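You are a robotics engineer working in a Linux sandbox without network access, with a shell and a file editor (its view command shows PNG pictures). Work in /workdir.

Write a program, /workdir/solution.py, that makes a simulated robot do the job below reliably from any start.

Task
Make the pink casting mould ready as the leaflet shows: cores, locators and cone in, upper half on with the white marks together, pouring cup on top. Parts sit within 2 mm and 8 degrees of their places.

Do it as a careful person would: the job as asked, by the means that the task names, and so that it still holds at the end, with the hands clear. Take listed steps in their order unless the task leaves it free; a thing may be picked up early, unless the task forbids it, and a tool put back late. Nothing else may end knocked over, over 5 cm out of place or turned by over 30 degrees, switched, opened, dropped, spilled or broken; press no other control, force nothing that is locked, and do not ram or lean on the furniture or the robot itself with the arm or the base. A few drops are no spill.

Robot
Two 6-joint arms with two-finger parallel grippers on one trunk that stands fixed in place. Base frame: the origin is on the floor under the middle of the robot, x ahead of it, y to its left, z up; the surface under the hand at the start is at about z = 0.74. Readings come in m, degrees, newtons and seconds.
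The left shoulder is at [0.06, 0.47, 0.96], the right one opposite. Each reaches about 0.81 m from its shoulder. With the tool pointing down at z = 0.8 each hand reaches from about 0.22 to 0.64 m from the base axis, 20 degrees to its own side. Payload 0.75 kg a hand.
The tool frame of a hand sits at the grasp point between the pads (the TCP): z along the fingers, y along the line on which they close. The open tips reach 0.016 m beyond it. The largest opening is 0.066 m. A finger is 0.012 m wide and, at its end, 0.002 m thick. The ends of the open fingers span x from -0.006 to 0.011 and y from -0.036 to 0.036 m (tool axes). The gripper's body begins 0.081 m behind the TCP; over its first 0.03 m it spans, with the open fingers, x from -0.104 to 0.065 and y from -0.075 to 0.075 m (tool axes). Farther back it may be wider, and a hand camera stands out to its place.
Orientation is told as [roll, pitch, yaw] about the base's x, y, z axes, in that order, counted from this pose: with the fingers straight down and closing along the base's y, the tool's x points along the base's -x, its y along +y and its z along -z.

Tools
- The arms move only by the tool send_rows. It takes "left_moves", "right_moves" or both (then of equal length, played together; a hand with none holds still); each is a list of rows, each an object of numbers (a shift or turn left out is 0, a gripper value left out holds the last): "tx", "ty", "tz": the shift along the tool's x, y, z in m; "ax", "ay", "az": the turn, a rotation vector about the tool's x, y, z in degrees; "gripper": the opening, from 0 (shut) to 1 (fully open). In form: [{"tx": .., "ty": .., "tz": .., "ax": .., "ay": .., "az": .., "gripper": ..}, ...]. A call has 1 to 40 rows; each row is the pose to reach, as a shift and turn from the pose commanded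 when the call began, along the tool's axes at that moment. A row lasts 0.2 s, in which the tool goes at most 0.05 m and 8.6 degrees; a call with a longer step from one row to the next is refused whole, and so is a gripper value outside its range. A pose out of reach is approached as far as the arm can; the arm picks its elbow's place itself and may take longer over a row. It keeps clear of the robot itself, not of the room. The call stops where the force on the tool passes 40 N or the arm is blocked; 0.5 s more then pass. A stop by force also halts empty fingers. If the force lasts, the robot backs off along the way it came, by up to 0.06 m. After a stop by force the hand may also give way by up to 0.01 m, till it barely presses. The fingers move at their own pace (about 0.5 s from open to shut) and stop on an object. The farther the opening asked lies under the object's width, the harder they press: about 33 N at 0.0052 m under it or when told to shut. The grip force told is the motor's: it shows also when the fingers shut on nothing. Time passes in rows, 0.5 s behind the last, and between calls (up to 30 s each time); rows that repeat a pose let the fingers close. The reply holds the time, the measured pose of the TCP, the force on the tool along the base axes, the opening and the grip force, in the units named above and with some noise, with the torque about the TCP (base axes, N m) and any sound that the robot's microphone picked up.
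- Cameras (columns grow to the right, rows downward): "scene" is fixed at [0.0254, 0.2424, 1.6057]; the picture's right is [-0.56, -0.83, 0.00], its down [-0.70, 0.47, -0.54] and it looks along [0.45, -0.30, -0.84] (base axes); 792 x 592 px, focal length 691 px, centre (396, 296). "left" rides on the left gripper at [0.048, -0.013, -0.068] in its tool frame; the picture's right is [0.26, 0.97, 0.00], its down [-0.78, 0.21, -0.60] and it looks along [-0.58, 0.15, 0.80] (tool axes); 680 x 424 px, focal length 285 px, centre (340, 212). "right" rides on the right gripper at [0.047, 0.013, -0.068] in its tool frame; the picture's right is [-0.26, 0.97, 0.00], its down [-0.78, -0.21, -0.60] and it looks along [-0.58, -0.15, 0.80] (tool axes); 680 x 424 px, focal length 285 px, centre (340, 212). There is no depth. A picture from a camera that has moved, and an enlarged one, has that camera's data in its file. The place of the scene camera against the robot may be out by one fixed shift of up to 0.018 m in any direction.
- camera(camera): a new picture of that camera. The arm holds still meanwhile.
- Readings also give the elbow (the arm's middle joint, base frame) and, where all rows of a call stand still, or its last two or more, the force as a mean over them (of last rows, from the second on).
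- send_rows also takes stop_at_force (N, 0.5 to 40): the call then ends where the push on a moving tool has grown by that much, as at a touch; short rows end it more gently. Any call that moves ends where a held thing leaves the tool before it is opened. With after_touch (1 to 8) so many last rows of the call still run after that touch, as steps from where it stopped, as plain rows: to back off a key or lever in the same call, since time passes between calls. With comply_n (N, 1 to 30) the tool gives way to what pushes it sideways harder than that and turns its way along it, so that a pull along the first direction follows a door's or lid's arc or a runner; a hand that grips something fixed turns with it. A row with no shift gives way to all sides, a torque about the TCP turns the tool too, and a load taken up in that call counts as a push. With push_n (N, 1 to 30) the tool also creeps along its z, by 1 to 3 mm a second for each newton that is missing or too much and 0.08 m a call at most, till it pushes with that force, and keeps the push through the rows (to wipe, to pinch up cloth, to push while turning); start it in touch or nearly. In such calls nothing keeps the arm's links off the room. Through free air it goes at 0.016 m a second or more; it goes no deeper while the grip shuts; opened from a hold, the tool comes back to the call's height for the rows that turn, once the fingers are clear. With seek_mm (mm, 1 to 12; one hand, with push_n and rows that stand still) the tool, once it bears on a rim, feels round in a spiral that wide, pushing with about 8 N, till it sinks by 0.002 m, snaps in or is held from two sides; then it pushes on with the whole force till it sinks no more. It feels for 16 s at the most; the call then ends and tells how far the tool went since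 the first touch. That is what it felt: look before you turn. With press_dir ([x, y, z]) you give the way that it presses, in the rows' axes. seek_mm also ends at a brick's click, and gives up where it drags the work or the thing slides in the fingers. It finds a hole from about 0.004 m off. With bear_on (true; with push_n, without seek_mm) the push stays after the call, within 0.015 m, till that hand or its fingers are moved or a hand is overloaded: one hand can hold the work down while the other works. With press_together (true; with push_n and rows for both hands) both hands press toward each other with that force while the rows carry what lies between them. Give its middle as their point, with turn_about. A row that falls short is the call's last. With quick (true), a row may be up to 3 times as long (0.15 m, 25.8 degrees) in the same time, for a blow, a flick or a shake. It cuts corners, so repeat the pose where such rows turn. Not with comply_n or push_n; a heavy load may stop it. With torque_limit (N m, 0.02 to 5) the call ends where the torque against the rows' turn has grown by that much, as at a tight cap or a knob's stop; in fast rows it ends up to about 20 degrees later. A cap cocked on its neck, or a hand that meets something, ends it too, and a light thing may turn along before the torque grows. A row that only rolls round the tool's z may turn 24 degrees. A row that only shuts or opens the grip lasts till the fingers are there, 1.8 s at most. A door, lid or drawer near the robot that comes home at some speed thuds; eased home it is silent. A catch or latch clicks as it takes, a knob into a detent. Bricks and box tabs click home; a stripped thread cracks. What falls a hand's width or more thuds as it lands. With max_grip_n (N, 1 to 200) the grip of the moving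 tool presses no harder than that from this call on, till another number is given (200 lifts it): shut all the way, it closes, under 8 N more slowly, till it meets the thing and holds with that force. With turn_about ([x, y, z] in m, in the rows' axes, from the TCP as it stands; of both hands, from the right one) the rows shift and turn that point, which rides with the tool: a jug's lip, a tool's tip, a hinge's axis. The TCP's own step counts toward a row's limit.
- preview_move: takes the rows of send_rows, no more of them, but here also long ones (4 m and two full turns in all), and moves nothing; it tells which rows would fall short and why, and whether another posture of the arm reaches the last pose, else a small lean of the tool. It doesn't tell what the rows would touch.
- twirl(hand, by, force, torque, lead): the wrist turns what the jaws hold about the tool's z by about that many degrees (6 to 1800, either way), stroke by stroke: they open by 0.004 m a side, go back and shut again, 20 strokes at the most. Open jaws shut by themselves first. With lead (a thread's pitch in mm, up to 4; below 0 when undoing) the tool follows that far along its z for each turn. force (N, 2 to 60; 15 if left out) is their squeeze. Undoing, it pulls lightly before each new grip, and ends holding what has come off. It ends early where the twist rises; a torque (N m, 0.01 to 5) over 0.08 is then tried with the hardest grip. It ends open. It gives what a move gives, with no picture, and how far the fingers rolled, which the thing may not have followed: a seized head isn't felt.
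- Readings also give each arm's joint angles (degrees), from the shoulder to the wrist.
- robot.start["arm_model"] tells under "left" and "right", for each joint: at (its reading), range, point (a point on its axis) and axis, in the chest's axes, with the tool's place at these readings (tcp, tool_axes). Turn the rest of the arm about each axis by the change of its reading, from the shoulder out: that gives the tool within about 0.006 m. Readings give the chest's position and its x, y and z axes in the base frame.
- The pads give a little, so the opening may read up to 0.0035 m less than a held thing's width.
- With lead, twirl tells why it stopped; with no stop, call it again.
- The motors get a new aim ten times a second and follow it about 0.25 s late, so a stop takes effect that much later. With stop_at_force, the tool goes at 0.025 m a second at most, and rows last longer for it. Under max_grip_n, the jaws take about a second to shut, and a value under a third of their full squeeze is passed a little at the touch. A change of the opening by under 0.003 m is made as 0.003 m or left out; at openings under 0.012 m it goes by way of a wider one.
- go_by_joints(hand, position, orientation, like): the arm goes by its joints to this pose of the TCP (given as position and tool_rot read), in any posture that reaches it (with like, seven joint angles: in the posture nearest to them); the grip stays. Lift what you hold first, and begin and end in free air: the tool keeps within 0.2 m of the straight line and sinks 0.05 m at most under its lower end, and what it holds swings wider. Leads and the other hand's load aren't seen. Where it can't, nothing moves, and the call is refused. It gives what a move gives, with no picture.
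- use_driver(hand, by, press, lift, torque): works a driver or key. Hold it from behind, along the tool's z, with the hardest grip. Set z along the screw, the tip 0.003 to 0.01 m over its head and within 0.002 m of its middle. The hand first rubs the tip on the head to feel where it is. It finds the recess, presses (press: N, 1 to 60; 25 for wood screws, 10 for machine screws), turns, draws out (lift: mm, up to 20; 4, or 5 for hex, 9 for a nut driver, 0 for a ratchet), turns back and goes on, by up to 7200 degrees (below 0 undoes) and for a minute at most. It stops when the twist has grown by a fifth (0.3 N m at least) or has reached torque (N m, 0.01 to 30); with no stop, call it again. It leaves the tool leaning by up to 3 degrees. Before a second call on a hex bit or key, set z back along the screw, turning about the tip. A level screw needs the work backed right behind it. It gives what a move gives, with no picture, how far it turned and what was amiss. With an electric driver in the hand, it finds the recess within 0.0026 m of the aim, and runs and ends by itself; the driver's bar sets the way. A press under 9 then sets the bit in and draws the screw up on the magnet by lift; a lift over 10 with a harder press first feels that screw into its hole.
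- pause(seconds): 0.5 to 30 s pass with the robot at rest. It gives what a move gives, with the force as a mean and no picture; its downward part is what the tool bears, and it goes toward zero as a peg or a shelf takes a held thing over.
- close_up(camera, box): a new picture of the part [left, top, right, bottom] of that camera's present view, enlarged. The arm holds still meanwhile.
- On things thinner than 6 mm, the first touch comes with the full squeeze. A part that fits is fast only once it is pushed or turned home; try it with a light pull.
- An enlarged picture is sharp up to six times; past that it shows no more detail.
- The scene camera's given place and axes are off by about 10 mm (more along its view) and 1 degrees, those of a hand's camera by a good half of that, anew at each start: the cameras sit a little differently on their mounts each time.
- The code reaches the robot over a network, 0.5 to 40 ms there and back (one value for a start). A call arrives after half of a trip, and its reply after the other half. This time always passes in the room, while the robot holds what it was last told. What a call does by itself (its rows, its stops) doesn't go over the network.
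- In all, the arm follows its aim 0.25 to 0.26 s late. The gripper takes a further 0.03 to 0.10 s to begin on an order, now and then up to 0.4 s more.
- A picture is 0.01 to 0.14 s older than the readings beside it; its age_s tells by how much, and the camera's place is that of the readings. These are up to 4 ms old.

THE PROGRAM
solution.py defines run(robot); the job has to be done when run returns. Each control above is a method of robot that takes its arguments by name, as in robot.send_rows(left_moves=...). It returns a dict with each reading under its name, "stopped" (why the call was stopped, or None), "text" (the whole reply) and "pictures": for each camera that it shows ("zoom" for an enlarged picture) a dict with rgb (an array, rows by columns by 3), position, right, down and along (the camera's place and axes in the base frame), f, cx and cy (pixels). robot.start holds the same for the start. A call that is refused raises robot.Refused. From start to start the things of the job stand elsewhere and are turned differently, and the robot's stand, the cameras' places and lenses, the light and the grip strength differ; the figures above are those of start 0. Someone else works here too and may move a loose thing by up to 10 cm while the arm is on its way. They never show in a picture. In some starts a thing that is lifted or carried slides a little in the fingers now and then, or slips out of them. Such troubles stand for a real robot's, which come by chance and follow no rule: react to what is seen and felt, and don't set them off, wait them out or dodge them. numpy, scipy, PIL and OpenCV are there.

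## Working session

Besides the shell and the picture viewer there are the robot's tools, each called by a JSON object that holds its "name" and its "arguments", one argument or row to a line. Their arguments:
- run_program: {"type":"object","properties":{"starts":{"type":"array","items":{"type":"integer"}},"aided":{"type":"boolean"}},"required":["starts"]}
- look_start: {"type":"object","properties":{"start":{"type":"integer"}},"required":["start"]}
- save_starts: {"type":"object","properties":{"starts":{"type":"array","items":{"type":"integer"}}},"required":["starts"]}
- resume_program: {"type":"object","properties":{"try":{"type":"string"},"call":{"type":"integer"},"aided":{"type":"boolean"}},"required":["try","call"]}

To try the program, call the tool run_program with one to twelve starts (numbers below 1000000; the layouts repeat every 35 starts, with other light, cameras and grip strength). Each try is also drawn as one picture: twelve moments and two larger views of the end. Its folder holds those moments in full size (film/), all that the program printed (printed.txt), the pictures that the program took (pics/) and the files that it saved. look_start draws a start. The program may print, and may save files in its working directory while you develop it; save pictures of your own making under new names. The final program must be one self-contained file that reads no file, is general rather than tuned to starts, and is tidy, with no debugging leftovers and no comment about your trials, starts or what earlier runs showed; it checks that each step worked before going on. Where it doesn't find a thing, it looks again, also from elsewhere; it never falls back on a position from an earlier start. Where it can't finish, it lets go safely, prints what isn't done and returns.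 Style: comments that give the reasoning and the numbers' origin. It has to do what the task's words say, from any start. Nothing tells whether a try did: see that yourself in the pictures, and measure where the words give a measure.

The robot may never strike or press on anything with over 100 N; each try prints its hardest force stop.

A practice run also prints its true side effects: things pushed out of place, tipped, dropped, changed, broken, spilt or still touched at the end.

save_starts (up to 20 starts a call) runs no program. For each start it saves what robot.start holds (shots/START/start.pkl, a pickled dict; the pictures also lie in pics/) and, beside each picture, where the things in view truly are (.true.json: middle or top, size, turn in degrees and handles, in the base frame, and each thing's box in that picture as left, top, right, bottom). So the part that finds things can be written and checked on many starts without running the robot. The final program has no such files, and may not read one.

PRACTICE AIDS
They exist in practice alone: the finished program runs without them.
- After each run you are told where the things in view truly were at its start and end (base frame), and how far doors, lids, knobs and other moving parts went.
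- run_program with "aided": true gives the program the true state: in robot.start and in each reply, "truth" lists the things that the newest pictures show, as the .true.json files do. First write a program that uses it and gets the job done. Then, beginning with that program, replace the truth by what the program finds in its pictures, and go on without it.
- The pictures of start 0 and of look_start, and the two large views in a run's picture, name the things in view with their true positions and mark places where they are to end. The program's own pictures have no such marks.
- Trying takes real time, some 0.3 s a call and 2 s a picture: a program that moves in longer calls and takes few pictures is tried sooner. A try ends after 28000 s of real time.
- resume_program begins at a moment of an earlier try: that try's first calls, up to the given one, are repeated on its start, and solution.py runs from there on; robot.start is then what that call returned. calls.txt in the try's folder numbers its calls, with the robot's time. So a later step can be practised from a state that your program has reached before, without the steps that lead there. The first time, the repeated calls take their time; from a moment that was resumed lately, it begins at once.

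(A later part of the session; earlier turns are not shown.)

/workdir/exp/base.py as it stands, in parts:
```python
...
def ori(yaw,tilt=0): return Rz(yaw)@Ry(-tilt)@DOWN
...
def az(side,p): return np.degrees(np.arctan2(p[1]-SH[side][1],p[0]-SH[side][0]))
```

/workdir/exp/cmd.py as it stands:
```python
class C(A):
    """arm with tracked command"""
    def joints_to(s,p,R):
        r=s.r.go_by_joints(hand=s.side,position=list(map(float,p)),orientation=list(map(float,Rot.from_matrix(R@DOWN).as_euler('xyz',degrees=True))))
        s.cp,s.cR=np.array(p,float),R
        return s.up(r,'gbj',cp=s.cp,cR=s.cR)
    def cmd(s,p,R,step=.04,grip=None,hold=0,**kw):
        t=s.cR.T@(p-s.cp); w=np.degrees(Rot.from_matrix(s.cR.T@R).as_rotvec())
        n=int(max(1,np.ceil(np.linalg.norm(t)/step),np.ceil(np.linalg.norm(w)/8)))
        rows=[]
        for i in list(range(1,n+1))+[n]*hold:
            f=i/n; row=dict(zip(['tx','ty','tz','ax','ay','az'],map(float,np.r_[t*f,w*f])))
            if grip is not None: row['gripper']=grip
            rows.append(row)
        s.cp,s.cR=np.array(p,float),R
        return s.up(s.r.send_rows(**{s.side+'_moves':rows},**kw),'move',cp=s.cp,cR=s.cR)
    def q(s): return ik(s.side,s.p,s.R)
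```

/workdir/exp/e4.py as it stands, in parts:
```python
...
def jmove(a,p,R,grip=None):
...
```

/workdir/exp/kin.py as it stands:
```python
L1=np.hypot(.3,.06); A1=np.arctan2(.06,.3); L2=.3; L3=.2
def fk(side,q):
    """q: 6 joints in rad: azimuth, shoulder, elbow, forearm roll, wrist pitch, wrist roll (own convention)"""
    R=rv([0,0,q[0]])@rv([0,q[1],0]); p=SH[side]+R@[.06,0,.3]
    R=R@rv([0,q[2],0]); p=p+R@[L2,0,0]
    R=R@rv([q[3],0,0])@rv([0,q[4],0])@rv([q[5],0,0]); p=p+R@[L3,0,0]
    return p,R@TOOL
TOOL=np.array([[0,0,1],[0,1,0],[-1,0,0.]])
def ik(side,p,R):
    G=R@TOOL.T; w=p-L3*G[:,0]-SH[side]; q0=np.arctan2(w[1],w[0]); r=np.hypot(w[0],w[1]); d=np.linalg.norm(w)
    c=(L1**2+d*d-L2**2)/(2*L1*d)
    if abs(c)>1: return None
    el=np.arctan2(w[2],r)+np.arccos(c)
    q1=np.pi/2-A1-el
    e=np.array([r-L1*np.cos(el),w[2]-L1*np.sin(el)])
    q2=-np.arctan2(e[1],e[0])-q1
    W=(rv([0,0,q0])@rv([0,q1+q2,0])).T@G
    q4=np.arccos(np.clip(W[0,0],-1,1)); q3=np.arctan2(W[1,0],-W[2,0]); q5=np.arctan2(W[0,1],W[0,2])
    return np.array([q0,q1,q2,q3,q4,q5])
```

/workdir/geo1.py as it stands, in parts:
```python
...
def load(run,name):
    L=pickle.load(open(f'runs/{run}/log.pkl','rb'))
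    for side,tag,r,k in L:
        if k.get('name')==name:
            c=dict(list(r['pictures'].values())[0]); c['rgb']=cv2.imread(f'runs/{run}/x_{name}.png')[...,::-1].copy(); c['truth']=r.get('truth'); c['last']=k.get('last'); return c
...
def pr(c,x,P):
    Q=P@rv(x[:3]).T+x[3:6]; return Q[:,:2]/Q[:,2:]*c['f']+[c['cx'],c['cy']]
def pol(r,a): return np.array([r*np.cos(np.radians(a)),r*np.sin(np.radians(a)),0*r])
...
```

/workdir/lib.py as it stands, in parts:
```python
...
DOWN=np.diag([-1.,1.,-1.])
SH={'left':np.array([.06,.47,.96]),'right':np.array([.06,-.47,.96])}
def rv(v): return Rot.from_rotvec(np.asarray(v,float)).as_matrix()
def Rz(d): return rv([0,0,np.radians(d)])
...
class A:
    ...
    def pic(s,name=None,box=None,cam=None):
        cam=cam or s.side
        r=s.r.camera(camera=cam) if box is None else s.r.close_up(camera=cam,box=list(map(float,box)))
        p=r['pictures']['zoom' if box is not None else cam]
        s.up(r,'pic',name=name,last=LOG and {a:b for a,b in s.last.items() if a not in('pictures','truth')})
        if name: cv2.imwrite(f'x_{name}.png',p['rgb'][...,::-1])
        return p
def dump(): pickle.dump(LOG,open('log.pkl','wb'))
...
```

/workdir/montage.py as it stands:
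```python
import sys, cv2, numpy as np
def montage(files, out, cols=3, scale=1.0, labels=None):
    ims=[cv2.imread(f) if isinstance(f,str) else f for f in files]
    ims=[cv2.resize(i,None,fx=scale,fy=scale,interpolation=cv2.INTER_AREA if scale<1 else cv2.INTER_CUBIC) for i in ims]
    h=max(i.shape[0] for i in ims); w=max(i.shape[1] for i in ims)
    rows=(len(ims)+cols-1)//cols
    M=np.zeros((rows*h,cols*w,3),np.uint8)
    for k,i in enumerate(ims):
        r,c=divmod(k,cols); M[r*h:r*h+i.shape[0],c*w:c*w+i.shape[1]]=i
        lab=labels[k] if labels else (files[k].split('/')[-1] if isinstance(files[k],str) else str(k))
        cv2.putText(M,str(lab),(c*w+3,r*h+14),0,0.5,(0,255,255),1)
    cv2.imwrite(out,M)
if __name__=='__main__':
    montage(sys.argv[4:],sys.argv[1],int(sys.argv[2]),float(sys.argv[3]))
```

{"name": "run_program", "arguments": {
  "starts": [4,15,29],
  "aided": true
}}

```text
start 4: the program ran to its end; ended at 268 s after 126 calls; force stops 0; side effects: none; picture: runs/007_start4/film.png
truly, at the start (base frame, m): lower mould half middle [0.41, 0.027, 0.762], turned -90.0 degrees; drop core middle [0.317, 0.177, 0.763], turned -103.0 degrees; drop core middle [0.547, 0.203, 0.749], turned 94.0 degrees; drop core middle [0.324, 0.222, 0.763], turned -20.0 degrees; drop core middle [0.516, 0.152, 0.763], turned 34.0 degrees; round core middle [0.297, 0.142, 0.763], turned -33.0 degrees; round core middle [0.423, 0.338, 0.763], turned -139.0 degrees; round core middle [0.299, 0.339, 0.763], turned 13.0 degrees; round core middle [0.455, 0.158, 0.763], turned -29.0 degrees; domed locator middle [0.308, 0.259, 0.762], turned 3.0 degrees; domed locator middle [0.38, 0.143, 0.762], turned 76.0 degrees; domed locator middle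 [0.529, 0.027, 0.762], turned 74.0 degrees; spreader cone middle [0.486, 0.209, 0.764], turned -90.0 degrees; upper mould half middle [0.393, -0.214, 0.773], turned -6.0 degrees; pouring cup middle [0.513, 0.313, 0.775], turned -15.0 degrees; mould board middle [0.41, 0.027, 0.753], turned -90.0 degrees
truly, at the end (base frame, m): lower mould half middle [0.41, 0.027, 0.762], turned -90.0 degrees; drop core middle [0.317, 0.177, 0.763], turned -103.0 degrees; drop core middle [0.547, 0.203, 0.749], turned 94.0 degrees; drop core middle [0.324, 0.222, 0.763], turned -20.0 degrees; drop core middle [0.516, 0.152, 0.763], turned 34.0 degrees; round core middle [0.297, 0.142, 0.763], turned -33.0 degrees; round core middle [0.423, 0.338, 0.763], turned -139.0 degrees; round core middle [0.299, 0.339, 0.763], turned 13.0 degrees; round core middle [0.455, 0.158, 0.763], turned -29.0 degrees; domed locator middle [0.308, 0.259, 0.762], turned 3.0 degrees; domed locator middle [0.38, 0.143, 0.762], turned 76.0 degrees; domed locator middle [0.529, 0.027, 0.762], turned 74.0 degrees; spreader cone middle [0.486, 0.209, 0.764], turned -90.0 degrees; upper mould half middle [0.393, -0.214, 0.773], turned -6.0 degrees; pouring cup middle [0.513, 0.313, 0.775], turned -15.0 degrees; folded work t-shirt middle [0.422, 0.541, 0.769], turned -89.0 degrees

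start 15: the program ran to its end; ended at 238 s after 126 calls; force stops 0; side effects: none; picture: runs/007_start15/film.png
truly, at the start (base frame, m): lower mould half middle [0.41, -0.023, 0.762], turned -90.0 degrees; drop core middle [0.332, 0.112, 0.763], turned -80.0 degrees; drop core middle [0.274, 0.093, 0.745], turned 98.0 degrees; drop core middle [0.353, 0.206, 0.763], turned -18.0 degrees; drop core middle [0.273, -0.076, 0.751], turned 107.0 degrees; round core middle [0.54, -0.052, 0.751], turned 31.0 degrees; round core middle [0.32, 0.218, 0.763], turned 128.0 degrees; round core middle [0.43, 0.272, 0.763], turned 51.0 degrees; round core middle [0.434, 0.112, 0.763], turned -90.0 degrees; domed locator middle [0.448, 0.208, 0.762], turned -1.0 degrees; domed locator middle [0.382, 0.112, 0.762], turned -90.0 degrees; domed locator middle [0.297, 0.159, 0.762], turned -27.0 degrees; spreader cone middle [0.562, -0.007, 0.75], turned -33.0 degrees; upper mould half middle [0.32, -0.258, 0.773], turned 95.0 degrees; pouring cup middle [0.48, 0.257, 0.775], turned -90.0 degrees; mould board middle [0.41, -0.023, 0.753], turned -90.0 degrees
truly, at the end (base frame, m): lower mould half middle [0.398, -0.068, 0.762], turned -90.0 degrees; drop core middle [0.332, 0.112, 0.763], turned -80.0 degrees; drop core middle [0.274, 0.093, 0.745], turned 98.0 degrees; drop core middle [0.353, 0.206, 0.763], turned -18.0 degrees; drop core middle [0.273, -0.076, 0.751], turned 107.0 degrees; round core middle [0.54, -0.052, 0.751], turned 31.0 degrees; round core middle [0.32, 0.218, 0.763], turned 128.0 degrees; round core middle [0.43, 0.272, 0.763], turned 51.0 degrees; round core middle [0.434, 0.112, 0.763], turned -90.0 degrees; domed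 locator middle [0.448, 0.208, 0.762], turned -1.0 degrees; domed locator middle [0.382, 0.112, 0.762], turned -90.0 degrees; domed locator middle [0.297, 0.159, 0.762], turned -27.0 degrees; spreader cone middle [0.562, -0.007, 0.75], turned -33.0 degrees; upper mould half middle [0.32, -0.258, 0.773], turned 95.0 degrees; pouring cup middle [0.48, 0.257, 0.775], turned -90.0 degrees; folded work t-shirt middle [0.422, 0.491, 0.769], turned -89.0 degrees

start 29: the program crashed; ended at 193 s after 112 calls; force stops 0; side effects: none; picture: runs/007_start29/film.png
truly, at the start (base frame, m): lower mould half middle [0.41, -0.073, 0.762], turned -90.0 degrees; drop core middle [0.321, 0.048, 0.763], turned 86.0 degrees; drop core middle [0.297, -0.077, 0.763], turned -57.0 degrees; drop core middle [0.324, 0.142, 0.763], turned 140.0 degrees; drop core middle [0.511, 0.057, 0.763], turned 9.0 degrees; round core middle [0.274, 0.033, 0.751], turned -58.0 degrees; round core middle [0.413, 0.158, 0.763], turned 124.0 degrees; round core middle [0.282, 0.242, 0.751], turned -6.0 degrees; round core middle [0.356, 0.046, 0.763], turned 126.0 degrees; domed locator middle [0.367, 0.157, 0.762], turned -170.0 degrees; domed locator middle [0.397, 0.076, 0.762], turned -64.0 degrees; domed locator middle [0.529, 0.1, 0.762], turned 178.0 degrees; spreader cone middle [0.34, 0.089, 0.764], turned -133.0 degrees; upper mould half middle [0.41, -0.298, 0.773], turned -55.0 degrees; pouring cup middle [0.48, 0.162, 0.775], turned 119.0 degrees; folded work t-shirt middle [0.422, 0.441, 0.769], turned -89.0 degrees
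truly, at the end (base frame, m): lower mould half middle [0.41, -0.073, 0.762], turned -90.0 degrees; drop core middle [0.321, 0.048, 0.763], turned 86.0 degrees; drop core middle [0.297, -0.077, 0.763], turned -57.0 degrees; drop core middle [0.511, 0.057, 0.763], turned 9.0 degrees; round core middle [0.274, 0.033, 0.751], turned -58.0 degrees; round core middle [0.356, 0.046, 0.763], turned 126.0 degrees; domed locator middle [0.397, 0.076, 0.762], turned -64.0 degrees; spreader cone middle [0.34, 0.089, 0.764], turned -133.0 degrees; upper mould half middle [0.41, -0.298, 0.773], turned -55.0 degrees; mould board middle [0.41, -0.073, 0.753], turned -90.0 degrees; polishing cloth middle [0.458, -0.547, 0.756], its own corners [[0.374, -0.513, 0.741], [0.354, -0.595, 0.742], [0.524, -0.545, 0.741], [0.495, -0.422, 0.741]], 32% lying open; mould leaflet middle [0.71, -0.169, 0.873], turned -88.0 degrees
Traceback (most recent call last):
  File "solution.py", line 113, in run
    jmove(a,p,R,grip=[1,.5,.3][k%3]); a.pic(f'{s}{k}'); k+=1
    ~~~~~^^^^^^^^^^^^^^^^^^^^^^^^^^^
  File "solution.py", line 94, in jmove
    r=a.up(a.r.send_rows(**{a.side+'_moves':mv}),'move',cp=a.cp,cR=a.cR)
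           ~~~~~~~~~~~~~^^^^^^^^^^^^^^^^^^^^^^^^
Refused: row 1 steps farther than a row can; nothing moved
```

```bash
cd /workdir; python3 - <<'E'
from geo1 import *
from scipy.signal import find_peaks
c=load('006_start6','lower0'); x=np.load('v/x_006_start6.npy')
im=c['rgb'][...,0].astype(float)
def samp(P): 
    u=pr(c,x,P.reshape(-1,3))-.5; return map_coordinates(im,[u[:,1],u[:,0]],order=1).reshape(P.shape[:-1])
for r0 in (12,15):
    a=np.arange(-180,180,.25); v=np.mean([samp((np.array([52,0,0])+pol(r0+0*a,a).T)@Rz(b).T) for b in (45,135,225,315)],0)
    dark=v<(v.max()+np.percentile(v,10))/2-5; e=np.flatnonzero(np.diff(dark.astype(int))); print(r0,[(round((a[i]+a[j])/2,1),round(np.radians(a[j]-a[i])*r0,2)) for i,j in zip(e[1::2],e[2::2])])
r=np.arange(5,30,.05)
out=[]
for i,j in zip(e[1::2],e[2::2]):
    t=(a[i]+a[j])/2; v=np.mean([samp((np.array([52,0,0])+pol(r,t+0*r).T)@Rz(b).T) for b in (45,135,225,315)],0); out.append(round(r[(v>140).argmax()],1))
print(out)
v=np.mean([samp((np.array([52,0,0])+pol(r,155+0*r).T)@Rz(b).T) for b in (45,135,225,315)],0);print(r[(v>140).argmax()])
y=np.arange(-4,4,.02); v=np.mean([samp(np.c_[30+0*y,y,0*y]@Rz(b).T) for b in range(0,360,45)],0); print(y[v<145][[0,-1]])
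E
```

```text
12 [(np.float64(-140.1), np.float64(2.04)), (np.float64(-124.5), np.float64(2.09)), (np.float64(-109.1), np.float64(2.04)), (np.float64(-93.4), np.float64(2.04)), (np.float64(-77.9), np.float64(2.04)), (np.float64(-62.4), np.float64(2.04)), (np.float64(-46.9), np.float64(2.15)), (np.float64(-31.2), np.float64(1.99)), (np.float64(-15.8), np.float64(2.09)), (np.float64(-0.1), np.float64(2.04)), (np.float64(15.4), np.float64(2.04)), (np.float64(30.9), np.float64(2.04)), (np.float64(46.4), np.float64(2.15)), (np.float64(62.0), np.float64(2.09)), (np.float64(77.5), np.float64(2.09)), (np.float64(93.0), np.float64(2.09)), (np.float64(108.6), np.float64(2.04)), (np.float64(124.2), np.float64(2.09)), (np.float64(139.8), np.float64(2.09))]
15 [(np.float64(-140.0), np.float64(2.09)), (np.float64(-124.5), np.float64(2.09)), (np.float64(-108.9), np.float64(2.03)), (np.float64(-93.4), np.float64(2.03)), (np.float64(-77.9), np.float64(2.03)), (np.float64(-62.4), np.float64(2.03)), (np.float64(-46.8), np.float64(2.09)), (np.float64(-31.2), np.float64(2.09)), (np.float64(-15.6), np.float64(2.03)), (np.float64(-0.2), np.float64(1.96)), (np.float64(15.4), np.float64(2.03)), (np.float64(30.9), np.float64(2.03)), (np.float64(46.4), np.float64(2.03)), (np.float64(62.0), np.float64(2.09)), (np.float64(77.6), np.float64(2.03)), (np.float64(93.1), np.float64(2.03)), (np.float64(108.8), np.float64(1.96)), (np.float64(124.2), np.float64(2.09)), (np.float64(139.8), np.float64(2.09))]
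[np.float64(16.9), np.float64(17.7), np.float64(18.7), np.float64(19.8), np.float64(20.9), np.float64(21.9), np.float64(22.8), np.float64(23.4), np.float64(23.9), np.float64(24.0), np.float64(23.9), np.float64(23.4), np.float64(22.7), np.float64(21.9), np.float64(20.9), np.float64(19.8), np.float64(18.7), np.float64(17.7), np.float64(16.9)]
9.699999999999983
[-1.9   1.88]
```

```bash
cd /workdir; cat > trk.py <<'E'
from lib import *
from scipy.ndimage import map_coordinates
class Cam:
    def __init__(s,pic):
        s.rgb=pic['rgb']; s.f=pic['f']; s.c=np.array([pic['cx'],pic['cy']]); s.p=np.array(pic['position'],float)
        U,_,V=np.linalg.svd(np.array([pic['right'],pic['down'],pic['along']]).T); s.R=U@V
    def px(s,P):
        Q=(P-s.p)@s.R; return Q[...,:2]/np.maximum(Q[...,2:],1e-3)*s.f+s.c
def unit(a): a=np.radians(a); return np.stack([np.cos(a),np.sin(a),0*a],-1)
def mould_edges():
    P=[];N=[];kind=[]
    def circ(c,r,n,k,skip=(),w=0):
        for a in np.linspace(0,360,n,endpoint=False)+180/n:
            if all(abs((a-b+180)%360-180)>w for b in skip): P.append(c+r*unit(a));N.append(unit(a)*(-1 if k==0 else 1));kind.append(k)
    def groove(c,a,rs,hw,k):
        for r in rs:
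            for s in(-90,90): P.append(c+r*unit(a)+hw*unit(a+s));N.append(unit(a+s));kind.append(k)
    o=np.zeros(3)
    circ(o,.09,120,0); circ(o,.02,48,1,range(0,360,45),8)
    for a in range(0,360,90):
        circ(.056*unit(a),.0111,24,1,[a+180],15); groove(o,a,np.linspace(.023,.042,5),.00185,1); groove(o,a+45,np.linspace(.023,.039,4),.00185,1)
        for b in np.linspace(-140,140,19): groove(.052*unit(a+45),a+45+b,[.013,.018+.004*np.cos(np.radians(b))],.001,2)
    for a in (20,160,250): circ(.077*unit(a),.0073,18,1)
    return np.array(P),np.array(N),np.array(kind)
EP,EN,EK=mould_edges()
def pinkness(rgb):
    L=np.log(rgb.astype(np.float32)+6); a=L[...,0]-L[...,1]; b=L[...,1]-L[...,2]
    return np.minimum(a-.3,a-b-.08)
def template():
    s=8; n=201; T=np.zeros((n*s,n*s),np.uint8); px=lambda p:tuple(int(v) for v in (p[:2]*1000+n/2)*s)
    o=np.zeros(3); cv2.circle(T,px(o),90*s,255,-1); D=cv2.resize(T,(n,n),interpolation=cv2.INTER_AREA)/255.
    cv2.circle(T,px(o),20*s,0,-1)
    for a in range(0,360,90):
        cv2.circle(T,px(.056*unit(a)),11*s,0,-1); c=.052*unit(a+45); cv2.circle(T,px(c),int(9.6*s),0,-1)
        for e in (c,.056*unit(a)): cv2.line(T,px(o),px(e),0,int(3.7*s))
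        for b in np.linspace(-140,140,19): cv2.line(T,px(c),px(c+(.019+.004*np.cos(np.radians(b)))*unit(a+45+b)),0,2*s)
    for a in (20,160,250): cv2.circle(T,px(.077*unit(a)),int(7.3*s),0,-1)
    T=cv2.resize(T,(n,n),interpolation=cv2.INTER_AREA)/255.
    return D.astype(np.float32),(D-T).astype(np.float32)
TD,TR=template()
def coarse(cam,p,R,span=40,turns=(-8,-4,0,4,8)):
    a=np.arange(-100-span,101+span)*.001; X,Y=np.meshgrid(a,a); u=(cam.px(p+np.stack([X,Y,0*X],-1)@R.T)-.5).astype(np.float32)
    im=cv2.remap(cv2.GaussianBlur(cam.rgb,(0,0),.7),u[...,0],u[...,1],cv2.INTER_LINEAR)
    pink=(pinkness(im)>0)&(im[...,0]>25); r=im[...,0].astype(np.float32)*pink; top=cv2.dilate(cv2.blur(r,(3,3)),np.ones((31,31),np.uint8))
    dark=np.clip((top-r)/(top+1)/.4,0,1)*pink; wood=(~pink)&(im[...,0]>90)
    A=cv2.GaussianBlur((dark-.25*pink).astype(np.float32),(0,0),1.5); B=(pink*1.-wood).astype(np.float32)
    base=cv2.matchTemplate(B,TD-.5,cv2.TM_CCORR)*.5; best=(-1e9,)
    for t in turns:
        T=cv2.warpAffine(TR-.25*TD,cv2.getRotationMatrix2D((100,100),-t,1),(201,201))
        _,v,_,l=cv2.minMaxLoc(cv2.matchTemplate(A,T,cv2.TM_CCORR)*3+base)
        if v>best[0]: best=(v,p+R@np.r_[(np.array(l)-span)*.001,0],R@Rz(t))
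    return best[1:]
def refine(cam,p,R,widths=(.005,.004,.003,.0015,.0008,.0006)):
    f=cv2.GaussianBlur(cam.rgb,(0,0),.6).astype(np.float32); im=f[...,0]-.5*f[...,1]; pk=pinkness(f)
    H,W=im.shape
    for w in widths:
        m=(EK<2)|(w<.001); P=p+EP[m]@R.T; N=EN[m]@R.T; k=EK[m]
        u=cam.px(P); t=cam.px(P+1e-4*np.cross(R[:,2],N))-u; n=np.c_[t[:,1],-t[:,0]]; n/=np.linalg.norm(n,axis=1)[:,None]+1e-12
        sc=((cam.px(P+1e-4*N)-u)*n).sum(1)*1e4; n*=np.sign(sc)[:,None]; sc=abs(sc)
        half=np.maximum(sc*w,1.5); s=np.linspace(-1,1,25)[None]*half[:,None]
        def at(I,s): q=u[:,None]+s[...,None]*n[:,None]-.5; return map_coordinates(I,[q[...,1],q[...,0]],order=1,mode='nearest')
        hi=at(im,s+.75); lo=at(im,s-.75); g=(hi-lo)/(hi+lo+10)
        g2=hi-lo; g2=g2*(at(pk,s+1.5)>0)*((at(pk,s-1.5)>0)|(k==0)[:,None])
        j=np.clip((g2*(1-.3*np.linspace(-1,1,25)**2)).argmax(1),1,23); i=np.arange(len(j)); a,b,c=[(hi-lo)[i,j+d] for d in(-1,0,1)]
        d=s[i,j]+np.clip(.5*(a-c)/np.minimum(a-2*b+c,-1e-6),-1,1)*half/12
        vis=(u>2).all(1)&(u[:,0]<W-2)&(u[:,1]<H-2)
        ok=vis&(g[i,j]>.04)&(g2[i,j]>0)&(b>=a)&(b>=c)&((k<2)|(sc*.002>1.8))
        if ok.sum()<20: return None
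        tg=(u+d[:,None]*n)[ok]; n=n[ok]; E=EP[m][ok]
        for it in range(4):
            P=p+E@R.T; Q=(P-cam.p)@cam.R; r=((cam.px(P)-tg)*n).sum(1)
            G=(np.c_[n,-(n*Q[:,:2]).sum(1)/Q[:,2]]*(cam.f/Q[:,2:]))@cam.R.T
            J=np.c_[G,np.cross(P-p,G)]; wt=1/(1+(r/(half[ok]*.2))**2)
            Hs=J.T@(J*wt[:,None]); dx=-np.linalg.solve(Hs+np.diag([1e3]*3+[30]*3),J.T@(wt*r)); p=p+dx[:3]; R=rv(dx[3:])@R
    good=abs(r)<.6
    return p,R,good.sum(),good.sum()/vis.sum(),np.median(abs(r)),np.linalg.inv(Hs)
def load_all(run):
    L=pickle.load(open(f'runs/{run}/log.pkl','rb')); out=[]
    for side,tag,r,k in L:
        if k.get('name'):
            c=dict(list(r['pictures'].values())[0]); c['file']=f"runs/{run}/x_{k['name']}.png"; c['truth']=r.get('truth'); c['last']=k.get('last'); c['name']=k['name']; c['side']=side; out.append(c)
    return out
E
cat > cal1.py <<'E'
from trk import *
from montage import montage
np.set_printoptions(precision=1,suppress=True,linewidth=200)
D=[]
for run in ('007_start4','007_start15'):
    for c in load_all(run):
        c['rgb']=cv2.imread(c['file'])[...,::-1].copy(); cam=Cam(c)
        M=np.array([t for t in c['truth'] if t['name']=='lower mould half'][0]['centre'])+[0,0,.01]
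        t=time.time(); p,R=coarse(cam,M,Rz(180)); r=refine(cam,p,R)
        if r is not None: r=refine(cam,*r[:2],widths=(.003,.0015,.0008,.0006))
        if r is None: print(c['name'],None); continue
        p,R=r[:2]
        # true camera pose
        Rt=Rz(180)@R.T@cam.R; pt=M+Rz(180)@R.T@(cam.p-p)
        s=c['side']; l=c['last']
        print(run[4:],c['name'],r[2],'%.2f %.2f'%r[3:5],(p-M)*1000,(pt-cam.p)*1000,np.degrees(Rot.from_matrix(Rt@cam.R.T).as_rotvec()),np.array(l[s+'_joint angles'])[[0,1,3,4,5,6]].round().astype(int),'%.2f'%(time.time()-t)) if int(c['name'].lstrip('rightlef'))<10 else 0
        D.append(dict(run=run,side=s,cp=cam.p,cR=cam.R,pt=pt,Rt=Rt,n=r[2],frac=r[3],last=l,M=M,name=c['name'],cov=r[5],p=p,R=R))
pickle.dump(D,open('v/cal.pkl','wb')); print(np.sort([d['frac'] for d in D])[:30]*100)
E
python3 cal1.py
```

```text
start4 right0 466 0.82 0.10 [ 4.9 -1.5  5.5] [-7.4  6.7 -2.9] [-1.4 -0.4 -0.5] [39 45 52 30 78 -2] 0.06
start4 right1 406 0.62 0.10 [-1.9  1.7  8. ] [ -3.4   0.9 -10.5] [-0.2 -1.  -0.6] [ 72  32  61 -26  83  -4] 0.05
start4 right2 379 0.57 0.10 [-1.2 -0.3  7.4] [-3.9  3.  -9.5] [-0.5 -1.2 -0.4] [ 67  20  88 -21  60   3] 0.05
start4 right3 432 0.65 0.09 [-3.2  1.3  6.7] [ 0.6 -1.6 -9.2] [ 0.3 -0.9 -0.2] [ 71  28 100 -57  42  -5] 0.05
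start4 right4 340 0.51 0.11 [-3.1 -3.   5.7] [ 0.1  5.7 -9.3] [-0.5 -1.2 -0.5] [ 74  29  94 -39  46  54] 0.05
start4 right5 377 0.57 0.10 [ 5.1 -1.4  9.9] [ -4.7   1.1 -10.4] [0.2 0.3 0. ] [  47   29  101   37   21 -110] 0.05
start4 right6 379 0.57 0.11 [-3.  -3.   6.7] [-0.   5.7 -8.8] [-0.5 -1.  -0.5] [ 70  26  95 -39  48  52] 0.05
start4 right7 447 0.67 0.09 [ 6.8 -0.3  7.5] [-8.1  0.9 -6.8] [-0.3 -0.  -0.4] [ 39  34  78  29  58 -83] 0.05
start4 right8 318 0.47 0.11 [ 7.7 -7.7  6. ] [-7.   7.6 -5.8] [-0.   0.1  0.1] [ 27   7 120  61  40 -96] 0.05
start4 right9 473 0.79 0.10 [-4.2 -3.1  5.6] [ 4.6  7.3 -5.5] [-1.4  0.2 -0.3] [55 36 77  0 41 93] 0.05
start4 left0 395 0.64 0.12 [-6.   4.   0.1] [ 1.7 -1.4 -3.7] [-1.8  1.1  3. ] [ 44  13 104  11  40 -20] 0.05
start4 left1 400 0.61 0.12 [-3.8  3.9  4.1] [-0.2 -1.1 -6. ] [-1.2  0.2  2.9] [44 36 65  7 80 -1] 0.05
start4 left2 350 0.54 0.13 [-0.3 -0.5  5.3] [ 2.4 -0.5 -3.3] [-2.2  0.7  2.6] [ 66  40  70 -23  64  35] 0.05
start4 left3 384 0.61 0.14 [-1.9  2.4  4.1] [ 1.4 -3.9 -3.8] [-2.1  1.3  2.8] [ 60  25 100 -15  31   4] 0.05
start4 left4 351 0.52 0.11 [-2.2  2.6  4. ] [ 1.6 -1.9 -5. ] [-2.7  0.8  2.3] [ 72  27  94 -36  58  13] 0.05
start4 left5 350 0.52 0.12 [-1.   2.2  6.6] [ 1.3 -0.1 -6.5] [-2.3  0.2  2.3] [ 77  37  62 -26  93 -25] 0.05
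start4 left6 270 0.40 0.13 [-1.1 -0.4  5.4] [ 1.3 -1.8 -4.3] [-2.2  1.   2.2] [ 75   8 111 -32  47  64] 0.05
start4 left7 220 0.33 0.10 [-9.1  7.3 -3.1] [ 0.7 -4.3 -2.5] [-1.4  1.3  2.8] [  30    5  123   44   26 -111] 0.05
start4 left8 247 0.37 0.12 [-7.3  3.4 -1.2] [ 2.1 -3.1 -3.9] [-2.3  1.1  2.5] [ 54  -1 130 -30  25  26] 0.05
start4 left9 479 0.71 0.12 [0.8 0.2 5.3] [-0.1  0.5 -5.1] [-1.1  0.4  2.8] [50 33 64 11 77 43] 0.05
start15 right0 408 0.66 0.13 [13.3 19.9 -9.6] [ -3.7 -14.2  13.4] [-1.6  1.   2.8] [35 36 69 31 73 -8] 0.05
start15 right1 401 0.60 0.13 [ 10.3  15.8 -14.5] [-5.  -7.7 16.1] [-2.3  1.1  2.2] [46 46 46 18 86 36] 0.05
start15 right2 209 0.31 0.13 [  9.   22.9 -13.8] [-2.3 -7.9 18.7] [-2.8  1.2  0.3] [ 63  42  36 -14 110  -8] 0.05
start15 right3 291 0.43 0.14 [  3.8  26.4 -12.1] [ -4.9 -11.8  15.1] [-2.9 -0.2 -0.1] [ 71  24  74 -27  80  -1] 0.05
start15 right4 309 0.46 0.12 [ 3.5 24.9 -6.8] [ -3.4 -13.4  13.1] [-3.  -0.2  0.4] [ 65  12  98 -22  57   5] 0.05
start15 right5 449 0.69 0.12 [ -4.3  21.2 -12. ] [ 10.2 -12.5  15.3] [-2.   0.8  1.6] [ 49  40  52   8  92 -70] 0.05
start15 right6 288 0.43 0.14 [ 4.3 15.8 -9.1] [-6.6 -9.8  8.7] [-3.  -1.2 -0. ] [ 73  25 103 -41  44  59] 0.05
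start15 right7 352 0.53 0.12 [ 6.1 14.  -6.4] [-8.6 -5.8  6.8] [-3.  -0.9 -0.3] [ 71  21 104 -42  47  78] 0.05
start15 right8 340 0.51 0.13 [11.3 18.4 -5.1] [ -0.7 -16.3   9.3] [-1.2  0.9  2.7] [ 37  25  92  31  53 -50] 0.05
start15 right9 244 0.36 0.13 [ 9.8  9.5 -5.9] [  7.4 -11.3   4.3] [0.3 0.4 3.2] [  21    4  122   58   43 -142] 0.05
start15 left0 445 0.69 0.09 [10.4 -2.2 -1.9] [3.3 6.1 4.2] [ 0.9  0.6 -6.4] [ 59  42  57 -10  70   1] 0.05
start15 left1 319 0.48 0.10 [11.   5.5 -8.3] [-0.2  7.4  1. ] [-1.1 -2.4 -5.8] [45 20 99 24 44 18] 0.05
start15 left2 389 0.58 0.11 [13.4 -2.5 -1.5] [3.1 6.6 1.9] [ 0.5 -1.5 -6. ] [ 47  20  94  10  43 -18] 0.05
start15 left3 378 0.56 0.11 [15.1  2.6 -7.2] [3.4 6.3 3.1] [-1.7  0.6 -6.6] [48 47 45  7 89  0] 0.05
start15 left4 390 0.59 0.10 [ 7.1  3.3 -0. ] [1.3 6.3 4.5] [ 1.7  1.4 -6.2] [ 69  49  54 -22  71  31] 0.05
start15 left5 322 0.48 0.10 [ 7.5  2.3 -1.7] [3.4 5.6 3.5] [ 1.6 -0.9 -5.9] [ 63  31  90 -13  36   1] 0.05
start15 left6 399 0.60 0.10 [13.5  2.5  5.7] [2.4 4.  5. ] [ 3.   1.6 -5.4] [ 73  34  82 -34  61   8] 0.05
start15 left7 350 0.52 0.12 [15.   6.   8.2] [4.6 0.5 4.4] [ 2.6  3.1 -5.6] [ 78  47  43 -27 100 -30] 0.05
start15 left8 238 0.36 0.11 [13.   8.2  1.9] [0.4 7.6 2.7] [ 2.3 -0.3 -5.9] [ 76  15 103 -31  48  60] 0.05
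start15 left9 270 0.40 0.10 [15.4 -8.3  4.7] [3.9 3.8 4.5] [ 1.8 -2.9 -5.1] [  35   11  115   40   26 -104] 0.05
[ 2.5 24.9 26.1 28.7 31.2 32.8 33.6 33.7 33.7 35.5 36.4 36.6 36.7 36.9 37.9 38.5 40.3 40.3 42.2 42.8 43.  43.4 44.8 44.9 45.2 45.7 46.  46.1 47.2 47.2]
```

```bash
cd /workdir; cat > cal2.py <<'E'
from trk import *
from scipy.optimize import least_squares
np.set_printoptions(precision=2,suppress=True,linewidth=220)
D=[d for d in pickle.load(open('v/cal.pkl','rb')) if d['frac']>.2]
def frames(side,q):
    R=rv([0,0,q[0]]); ax=[np.array([0,0,1.]),R[:,1]]; o=[SH[side],SH[side]]
    R=R@rv([0,q[1],0]); p=SH[side]+R@[.06,0,.3]; ax.append(R[:,1]); o.append(p)
    R=R@rv([0,q[2],0]); p=p+R@[L2,0,0]; ax.append(R[:,0]); o.append(p)
    R=R@rv([q[3],0,0]); ax.append(R[:,1]); o.append(p)
    R=R@rv([0,q[4],0]); ax.append(R[:,0]); o.append(p)
    return np.array(ax),np.array(o),p+L3*R[:,0]
def torques(side,q):
    ax,o,t=frames(side,q); cs=[(o[1]+o[2])/2,(o[2]+o[3])/2,o[3]+(t-o[3])*.4]; ms=[.8,.75,.75]
    tq=np.zeros(6)
    for j,first in ((1,0),(2,1),(3,2),(4,2)):
        tq[j]=sum(m*9.8*ax[j]@np.cross(c-o[j],[0,0,-1]) for c,m in list(zip(cs,ms))[first:])
    return tq
for run in ('007_start4','007_start15'):
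  for side in ('right','left'):
    S=[d for d in D if d['run']==run and d['side']==side]
    prev=None
    for d in S:
        l=d['last']; p=np.array(l[side+'_position']); R=Rot.from_euler('xyz',l[side+'_tool_rot'],degrees=True).as_matrix()@DOWN
        d['q']=ik(side,p,R); d['tp']=p; d['tR']=R; d['dir']=np.zeros(6) if prev is None else np.sign(d['q']-prev); prev=d['q']
        d['ax'],d['o'],_=frames(side,d['q']); d['tq']=torques(side,d['q'])
    print(run,side,'mount sd',np.std([d['tR'].T@(d['cp']-d['tp']) for d in S],0)*1000)
    def cols(d,parts):
        Jq=np.c_[np.cross(d['ax'],d['cp']-d['o'])*1000,d['ax']*57.3].T/57.3
        C=[]
        if 'off' in parts: C.append(Jq[:,:5])
        if 'eye' in parts: C.append(np.block([[d['tR'],np.zeros((3,3))],[np.zeros((3,3)),d['tR']]]))
        if 'base' in parts: C.append(np.eye(6)[:,:3])
        if 'tilt' in parts: C.append(np.c_[np.cross(np.eye(3)[:2],d['cp']-SH[side])*1000/57.3,np.eye(3)[:2]].T)
        if 'sag' in parts: C.append((Jq*d['tq'])[:,1:5])
        if 'sgn' in parts: C.append((Jq*np.tanh(d['tq']/.05))[:,3:5])
        if 'dir' in parts: C.append(Jq*d['dir'])
        if 'gain' in parts: C.append(Jq*d['q'])
        if 'myaw' in parts: C.append(np.r_[np.cross([0,0,1],d['cp']-d['M'])*1000/57.3,0,0,1][:,None])
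        return np.hstack(C)
    W=np.array([1,1,1,4,4,4.])
    y=np.concatenate([np.r_[(d['pt']-d['cp'])*1000,np.degrees(Rot.from_matrix(d['Rt']@d['cR'].T).as_rotvec())]*W for d in S])
    for parts in (['off','eye'],['off','eye','base','myaw'],['off','eye','sag'],['off','eye','sgn'],['off','eye','dir'],['off','eye','gain'],['off','eye','sag','sgn','dir','base','myaw'],['off','eye','sag','sgn','dir','base','myaw','gain','tilt']):
        A=np.vstack([cols(d,parts)*W[:,None] for d in S]); x=np.linalg.solve(A.T@A+.02*np.eye(A.shape[1]),A.T@y); r=(y-A@x).reshape(-1,6)/W
        print('  ',parts[2:],r.std(0)); 
        if len(parts) in(2,7): print('       ',x)
E
python3 cal2.py
```

```text
007_start4 right mount sd [0.38 0.35 0.22]
   [] [0.4  0.54 0.55 0.09 0.15 0.14]
        [ 0.15  0.2  -0.21 -0.59  0.61  0.2   7.55  7.6   0.68 -0.36  0.66]
   ['base', 'myaw'] [0.43 0.52 0.56 0.09 0.14 0.14]
   ['sag'] [0.4  0.54 0.53 0.08 0.13 0.14]
   ['sgn'] [0.41 0.55 0.54 0.09 0.13 0.14]
   ['dir'] [0.38 0.44 0.53 0.09 0.12 0.1 ]
   ['gain'] [0.42 0.41 0.49 0.09 0.11 0.12]
   ['sag', 'sgn', 'dir', 'base', 'myaw'] [0.37 0.43 0.5  0.08 0.1  0.1 ]
        [ 0.14  0.53 -0.51 -0.59  0.57  0.43  7.43  7.84  0.68 -0.42  0.58 -0.11 -0.13  1.39 -0.03  0.09  0.53 -0.11 -0.03 -0.04 -0.04 -0.02 -0.03 -0.05 -0.02 -0.13 -0.06]
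   ['sag', 'sgn', 'dir', 'base', 'myaw', 'gain', 'tilt'] [0.32 0.37 0.36 0.08 0.08 0.09]
007_start4 left mount sd [0.45 0.4  0.31]
   [] [0.4  1.15 0.71 0.16 0.13 0.14]
        [-0.   -0.38  0.43 -0.92 -0.71 -1.45  1.53  6.32  0.18 -0.21 -2.67]
   ['base', 'myaw'] [0.35 0.69 0.53 0.18 0.12 0.12]
   ['sag'] [0.4  1.01 0.57 0.14 0.14 0.12]
   ['sgn'] [0.39 1.08 0.67 0.13 0.13 0.12]
   ['dir'] [0.41 1.17 0.67 0.12 0.1  0.11]
   ['gain'] [0.48 0.87 0.5  0.13 0.12 0.13]
   ['sag', 'sgn', 'dir', 'base', 'myaw'] [0.31 0.66 0.45 0.11 0.1  0.09]
        [ 0.04 -0.12 -0.67 -0.86 -0.58 -2.02  1.47  6.38  0.25 -0.16 -2.52 -1.59  1.99 -0.28 -0.    0.2   0.29  0.03  0.05  0.04 -0.04 -0.05 -0.03 -0.07 -0.08 -0.13  0.17]
   ['sag', 'sgn', 'dir', 'base', 'myaw', 'gain', 'tilt'] [0.24 0.58 0.36 0.09 0.08 0.08]
007_start15 right mount sd [0.31 0.26 0.18]
   [] [0.71 1.55 1.14 0.24 0.14 0.11]
        [ -0.27   0.94  -1.6   -0.58   2.95  10.16  -0.28 -14.16   0.27   0.3   -1.53]
   ['base', 'myaw'] [0.44 0.37 0.38 0.11 0.11 0.09]
   ['sag'] [0.69 1.47 0.69 0.3  0.14 0.11]
   ['sgn'] [0.67 1.57 1.14 0.24 0.14 0.12]
   ['dir'] [0.78 1.48 0.98 0.25 0.12 0.11]
   ['gain'] [0.59 1.11 0.68 0.28 0.12 0.18]
   ['sag', 'sgn', 'dir', 'base', 'myaw'] [0.43 0.34 0.37 0.07 0.1  0.08]
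        [  0.31   0.24  -0.91  -0.56   2.83  11.     0.26 -15.67   0.35   0.1   -1.07   7.8    1.1   -1.21   0.01   0.09   0.52   0.03  -0.03   0.    -0.02  -0.03  -0.03  -0.03   0.02  -0.04  -0.06]
   ['sag', 'sgn', 'dir', 'base', 'myaw', 'gain', 'tilt'] [0.36 0.33 0.28 0.06 0.08 0.07]
007_start15 left mount sd [0.43 0.39 0.3 ]
   [] [0.29 0.33 0.27 0.07 0.07 0.05]
        [ 0.21 -0.24  0.34 -0.67 -0.17  1.71  5.77 -3.13  0.77  0.07  6.84]
   ['base', 'myaw'] [0.27 0.3  0.25 0.08 0.06 0.05]
   ['sag'] [0.26 0.31 0.24 0.06 0.06 0.05]
   ['sgn'] [0.27 0.33 0.26 0.06 0.06 0.05]
   ['dir'] [0.3  0.31 0.24 0.08 0.06 0.05]
   ['gain'] [0.25 0.29 0.24 0.06 0.06 0.06]
   ['sag', 'sgn', 'dir', 'base', 'myaw'] [0.25 0.27 0.21 0.06 0.06 0.04]
        [ 0.21 -0.07  0.04 -0.65 -0.16  1.5   5.68 -2.87  0.78  0.05  6.83 -0.3   0.51  0.27 -0.02  0.06  0.41 -0.01 -0.01  0.04 -0.01  0.   -0.02 -0.02 -0.02 -0.03 -0.  ]
   ['sag', 'sgn', 'dir', 'base', 'myaw', 'gain', 'tilt'] [0.24 0.26 0.21 0.06 0.05 0.04]
```

```bash
cd /workdir; sed -n '1,/^def run/p' exp/e4.py | head -n -1 > exp/jm.py; cat > exp/e5.py <<'E'
def run(robot):
    np.set_printoptions(precision=2,suppress=True,linewidth=200)
    arms={s:C(robot,s) for s in ('right','left')}
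    T=robot.start['truth']
    M=np.array([t for t in T if t['name']=='lower mould half'][0]['centre'])+[0,0,.01]
    U=np.array([t for t in T if t['name']=='upper mould half'][0]['centre'])
    for s,a in arms.items():
        a.cp,a.cR=a.p,DOWN
    jmove(arms['left'],np.array([.38,.2,.9]),ori(-40,0))
    jmove(arms['right'],np.array([.38,-.18,.9]),ori(40,-10))
    for s,a in arms.items():
        for g in (1,.6,.3,0.1):
            r=a.cmd(a.cp,a.cR,grip=g,hold=3); print(s,g,r[s+'_finger_gap'])
            a.pic(f'{s}{g}',box=[190,60,490,247])
    jmove(arms['left'],np.array([.38,.4,1.]),ori(-20,0))
    a=arms['right']
    P=M+[0.0,-.0,.06]+.075*np.array([np.cos(1.2),np.sin(1.2),0]); y=az('right',P)
    jmove(a,P,ori(y,20),grip=0); a.joints_to(P,ori(y,20))
    for k in list(range(0,16))+list(range(14,-3,-1)):
        r=a.cmd(P-[0,0,.004*k],ori(y,20)); print(-4*k,(a.p-P)*1000,np.degrees(ik('right',a.cp,a.cR)-a.q()),r['right_wrist_force'],r['stopped'] or '')
    dump()
E
cat exp/base.py exp/kin.py exp/cmd.py exp/jm.py exp/e5.py > solution.py
```

```text
(no output)
```

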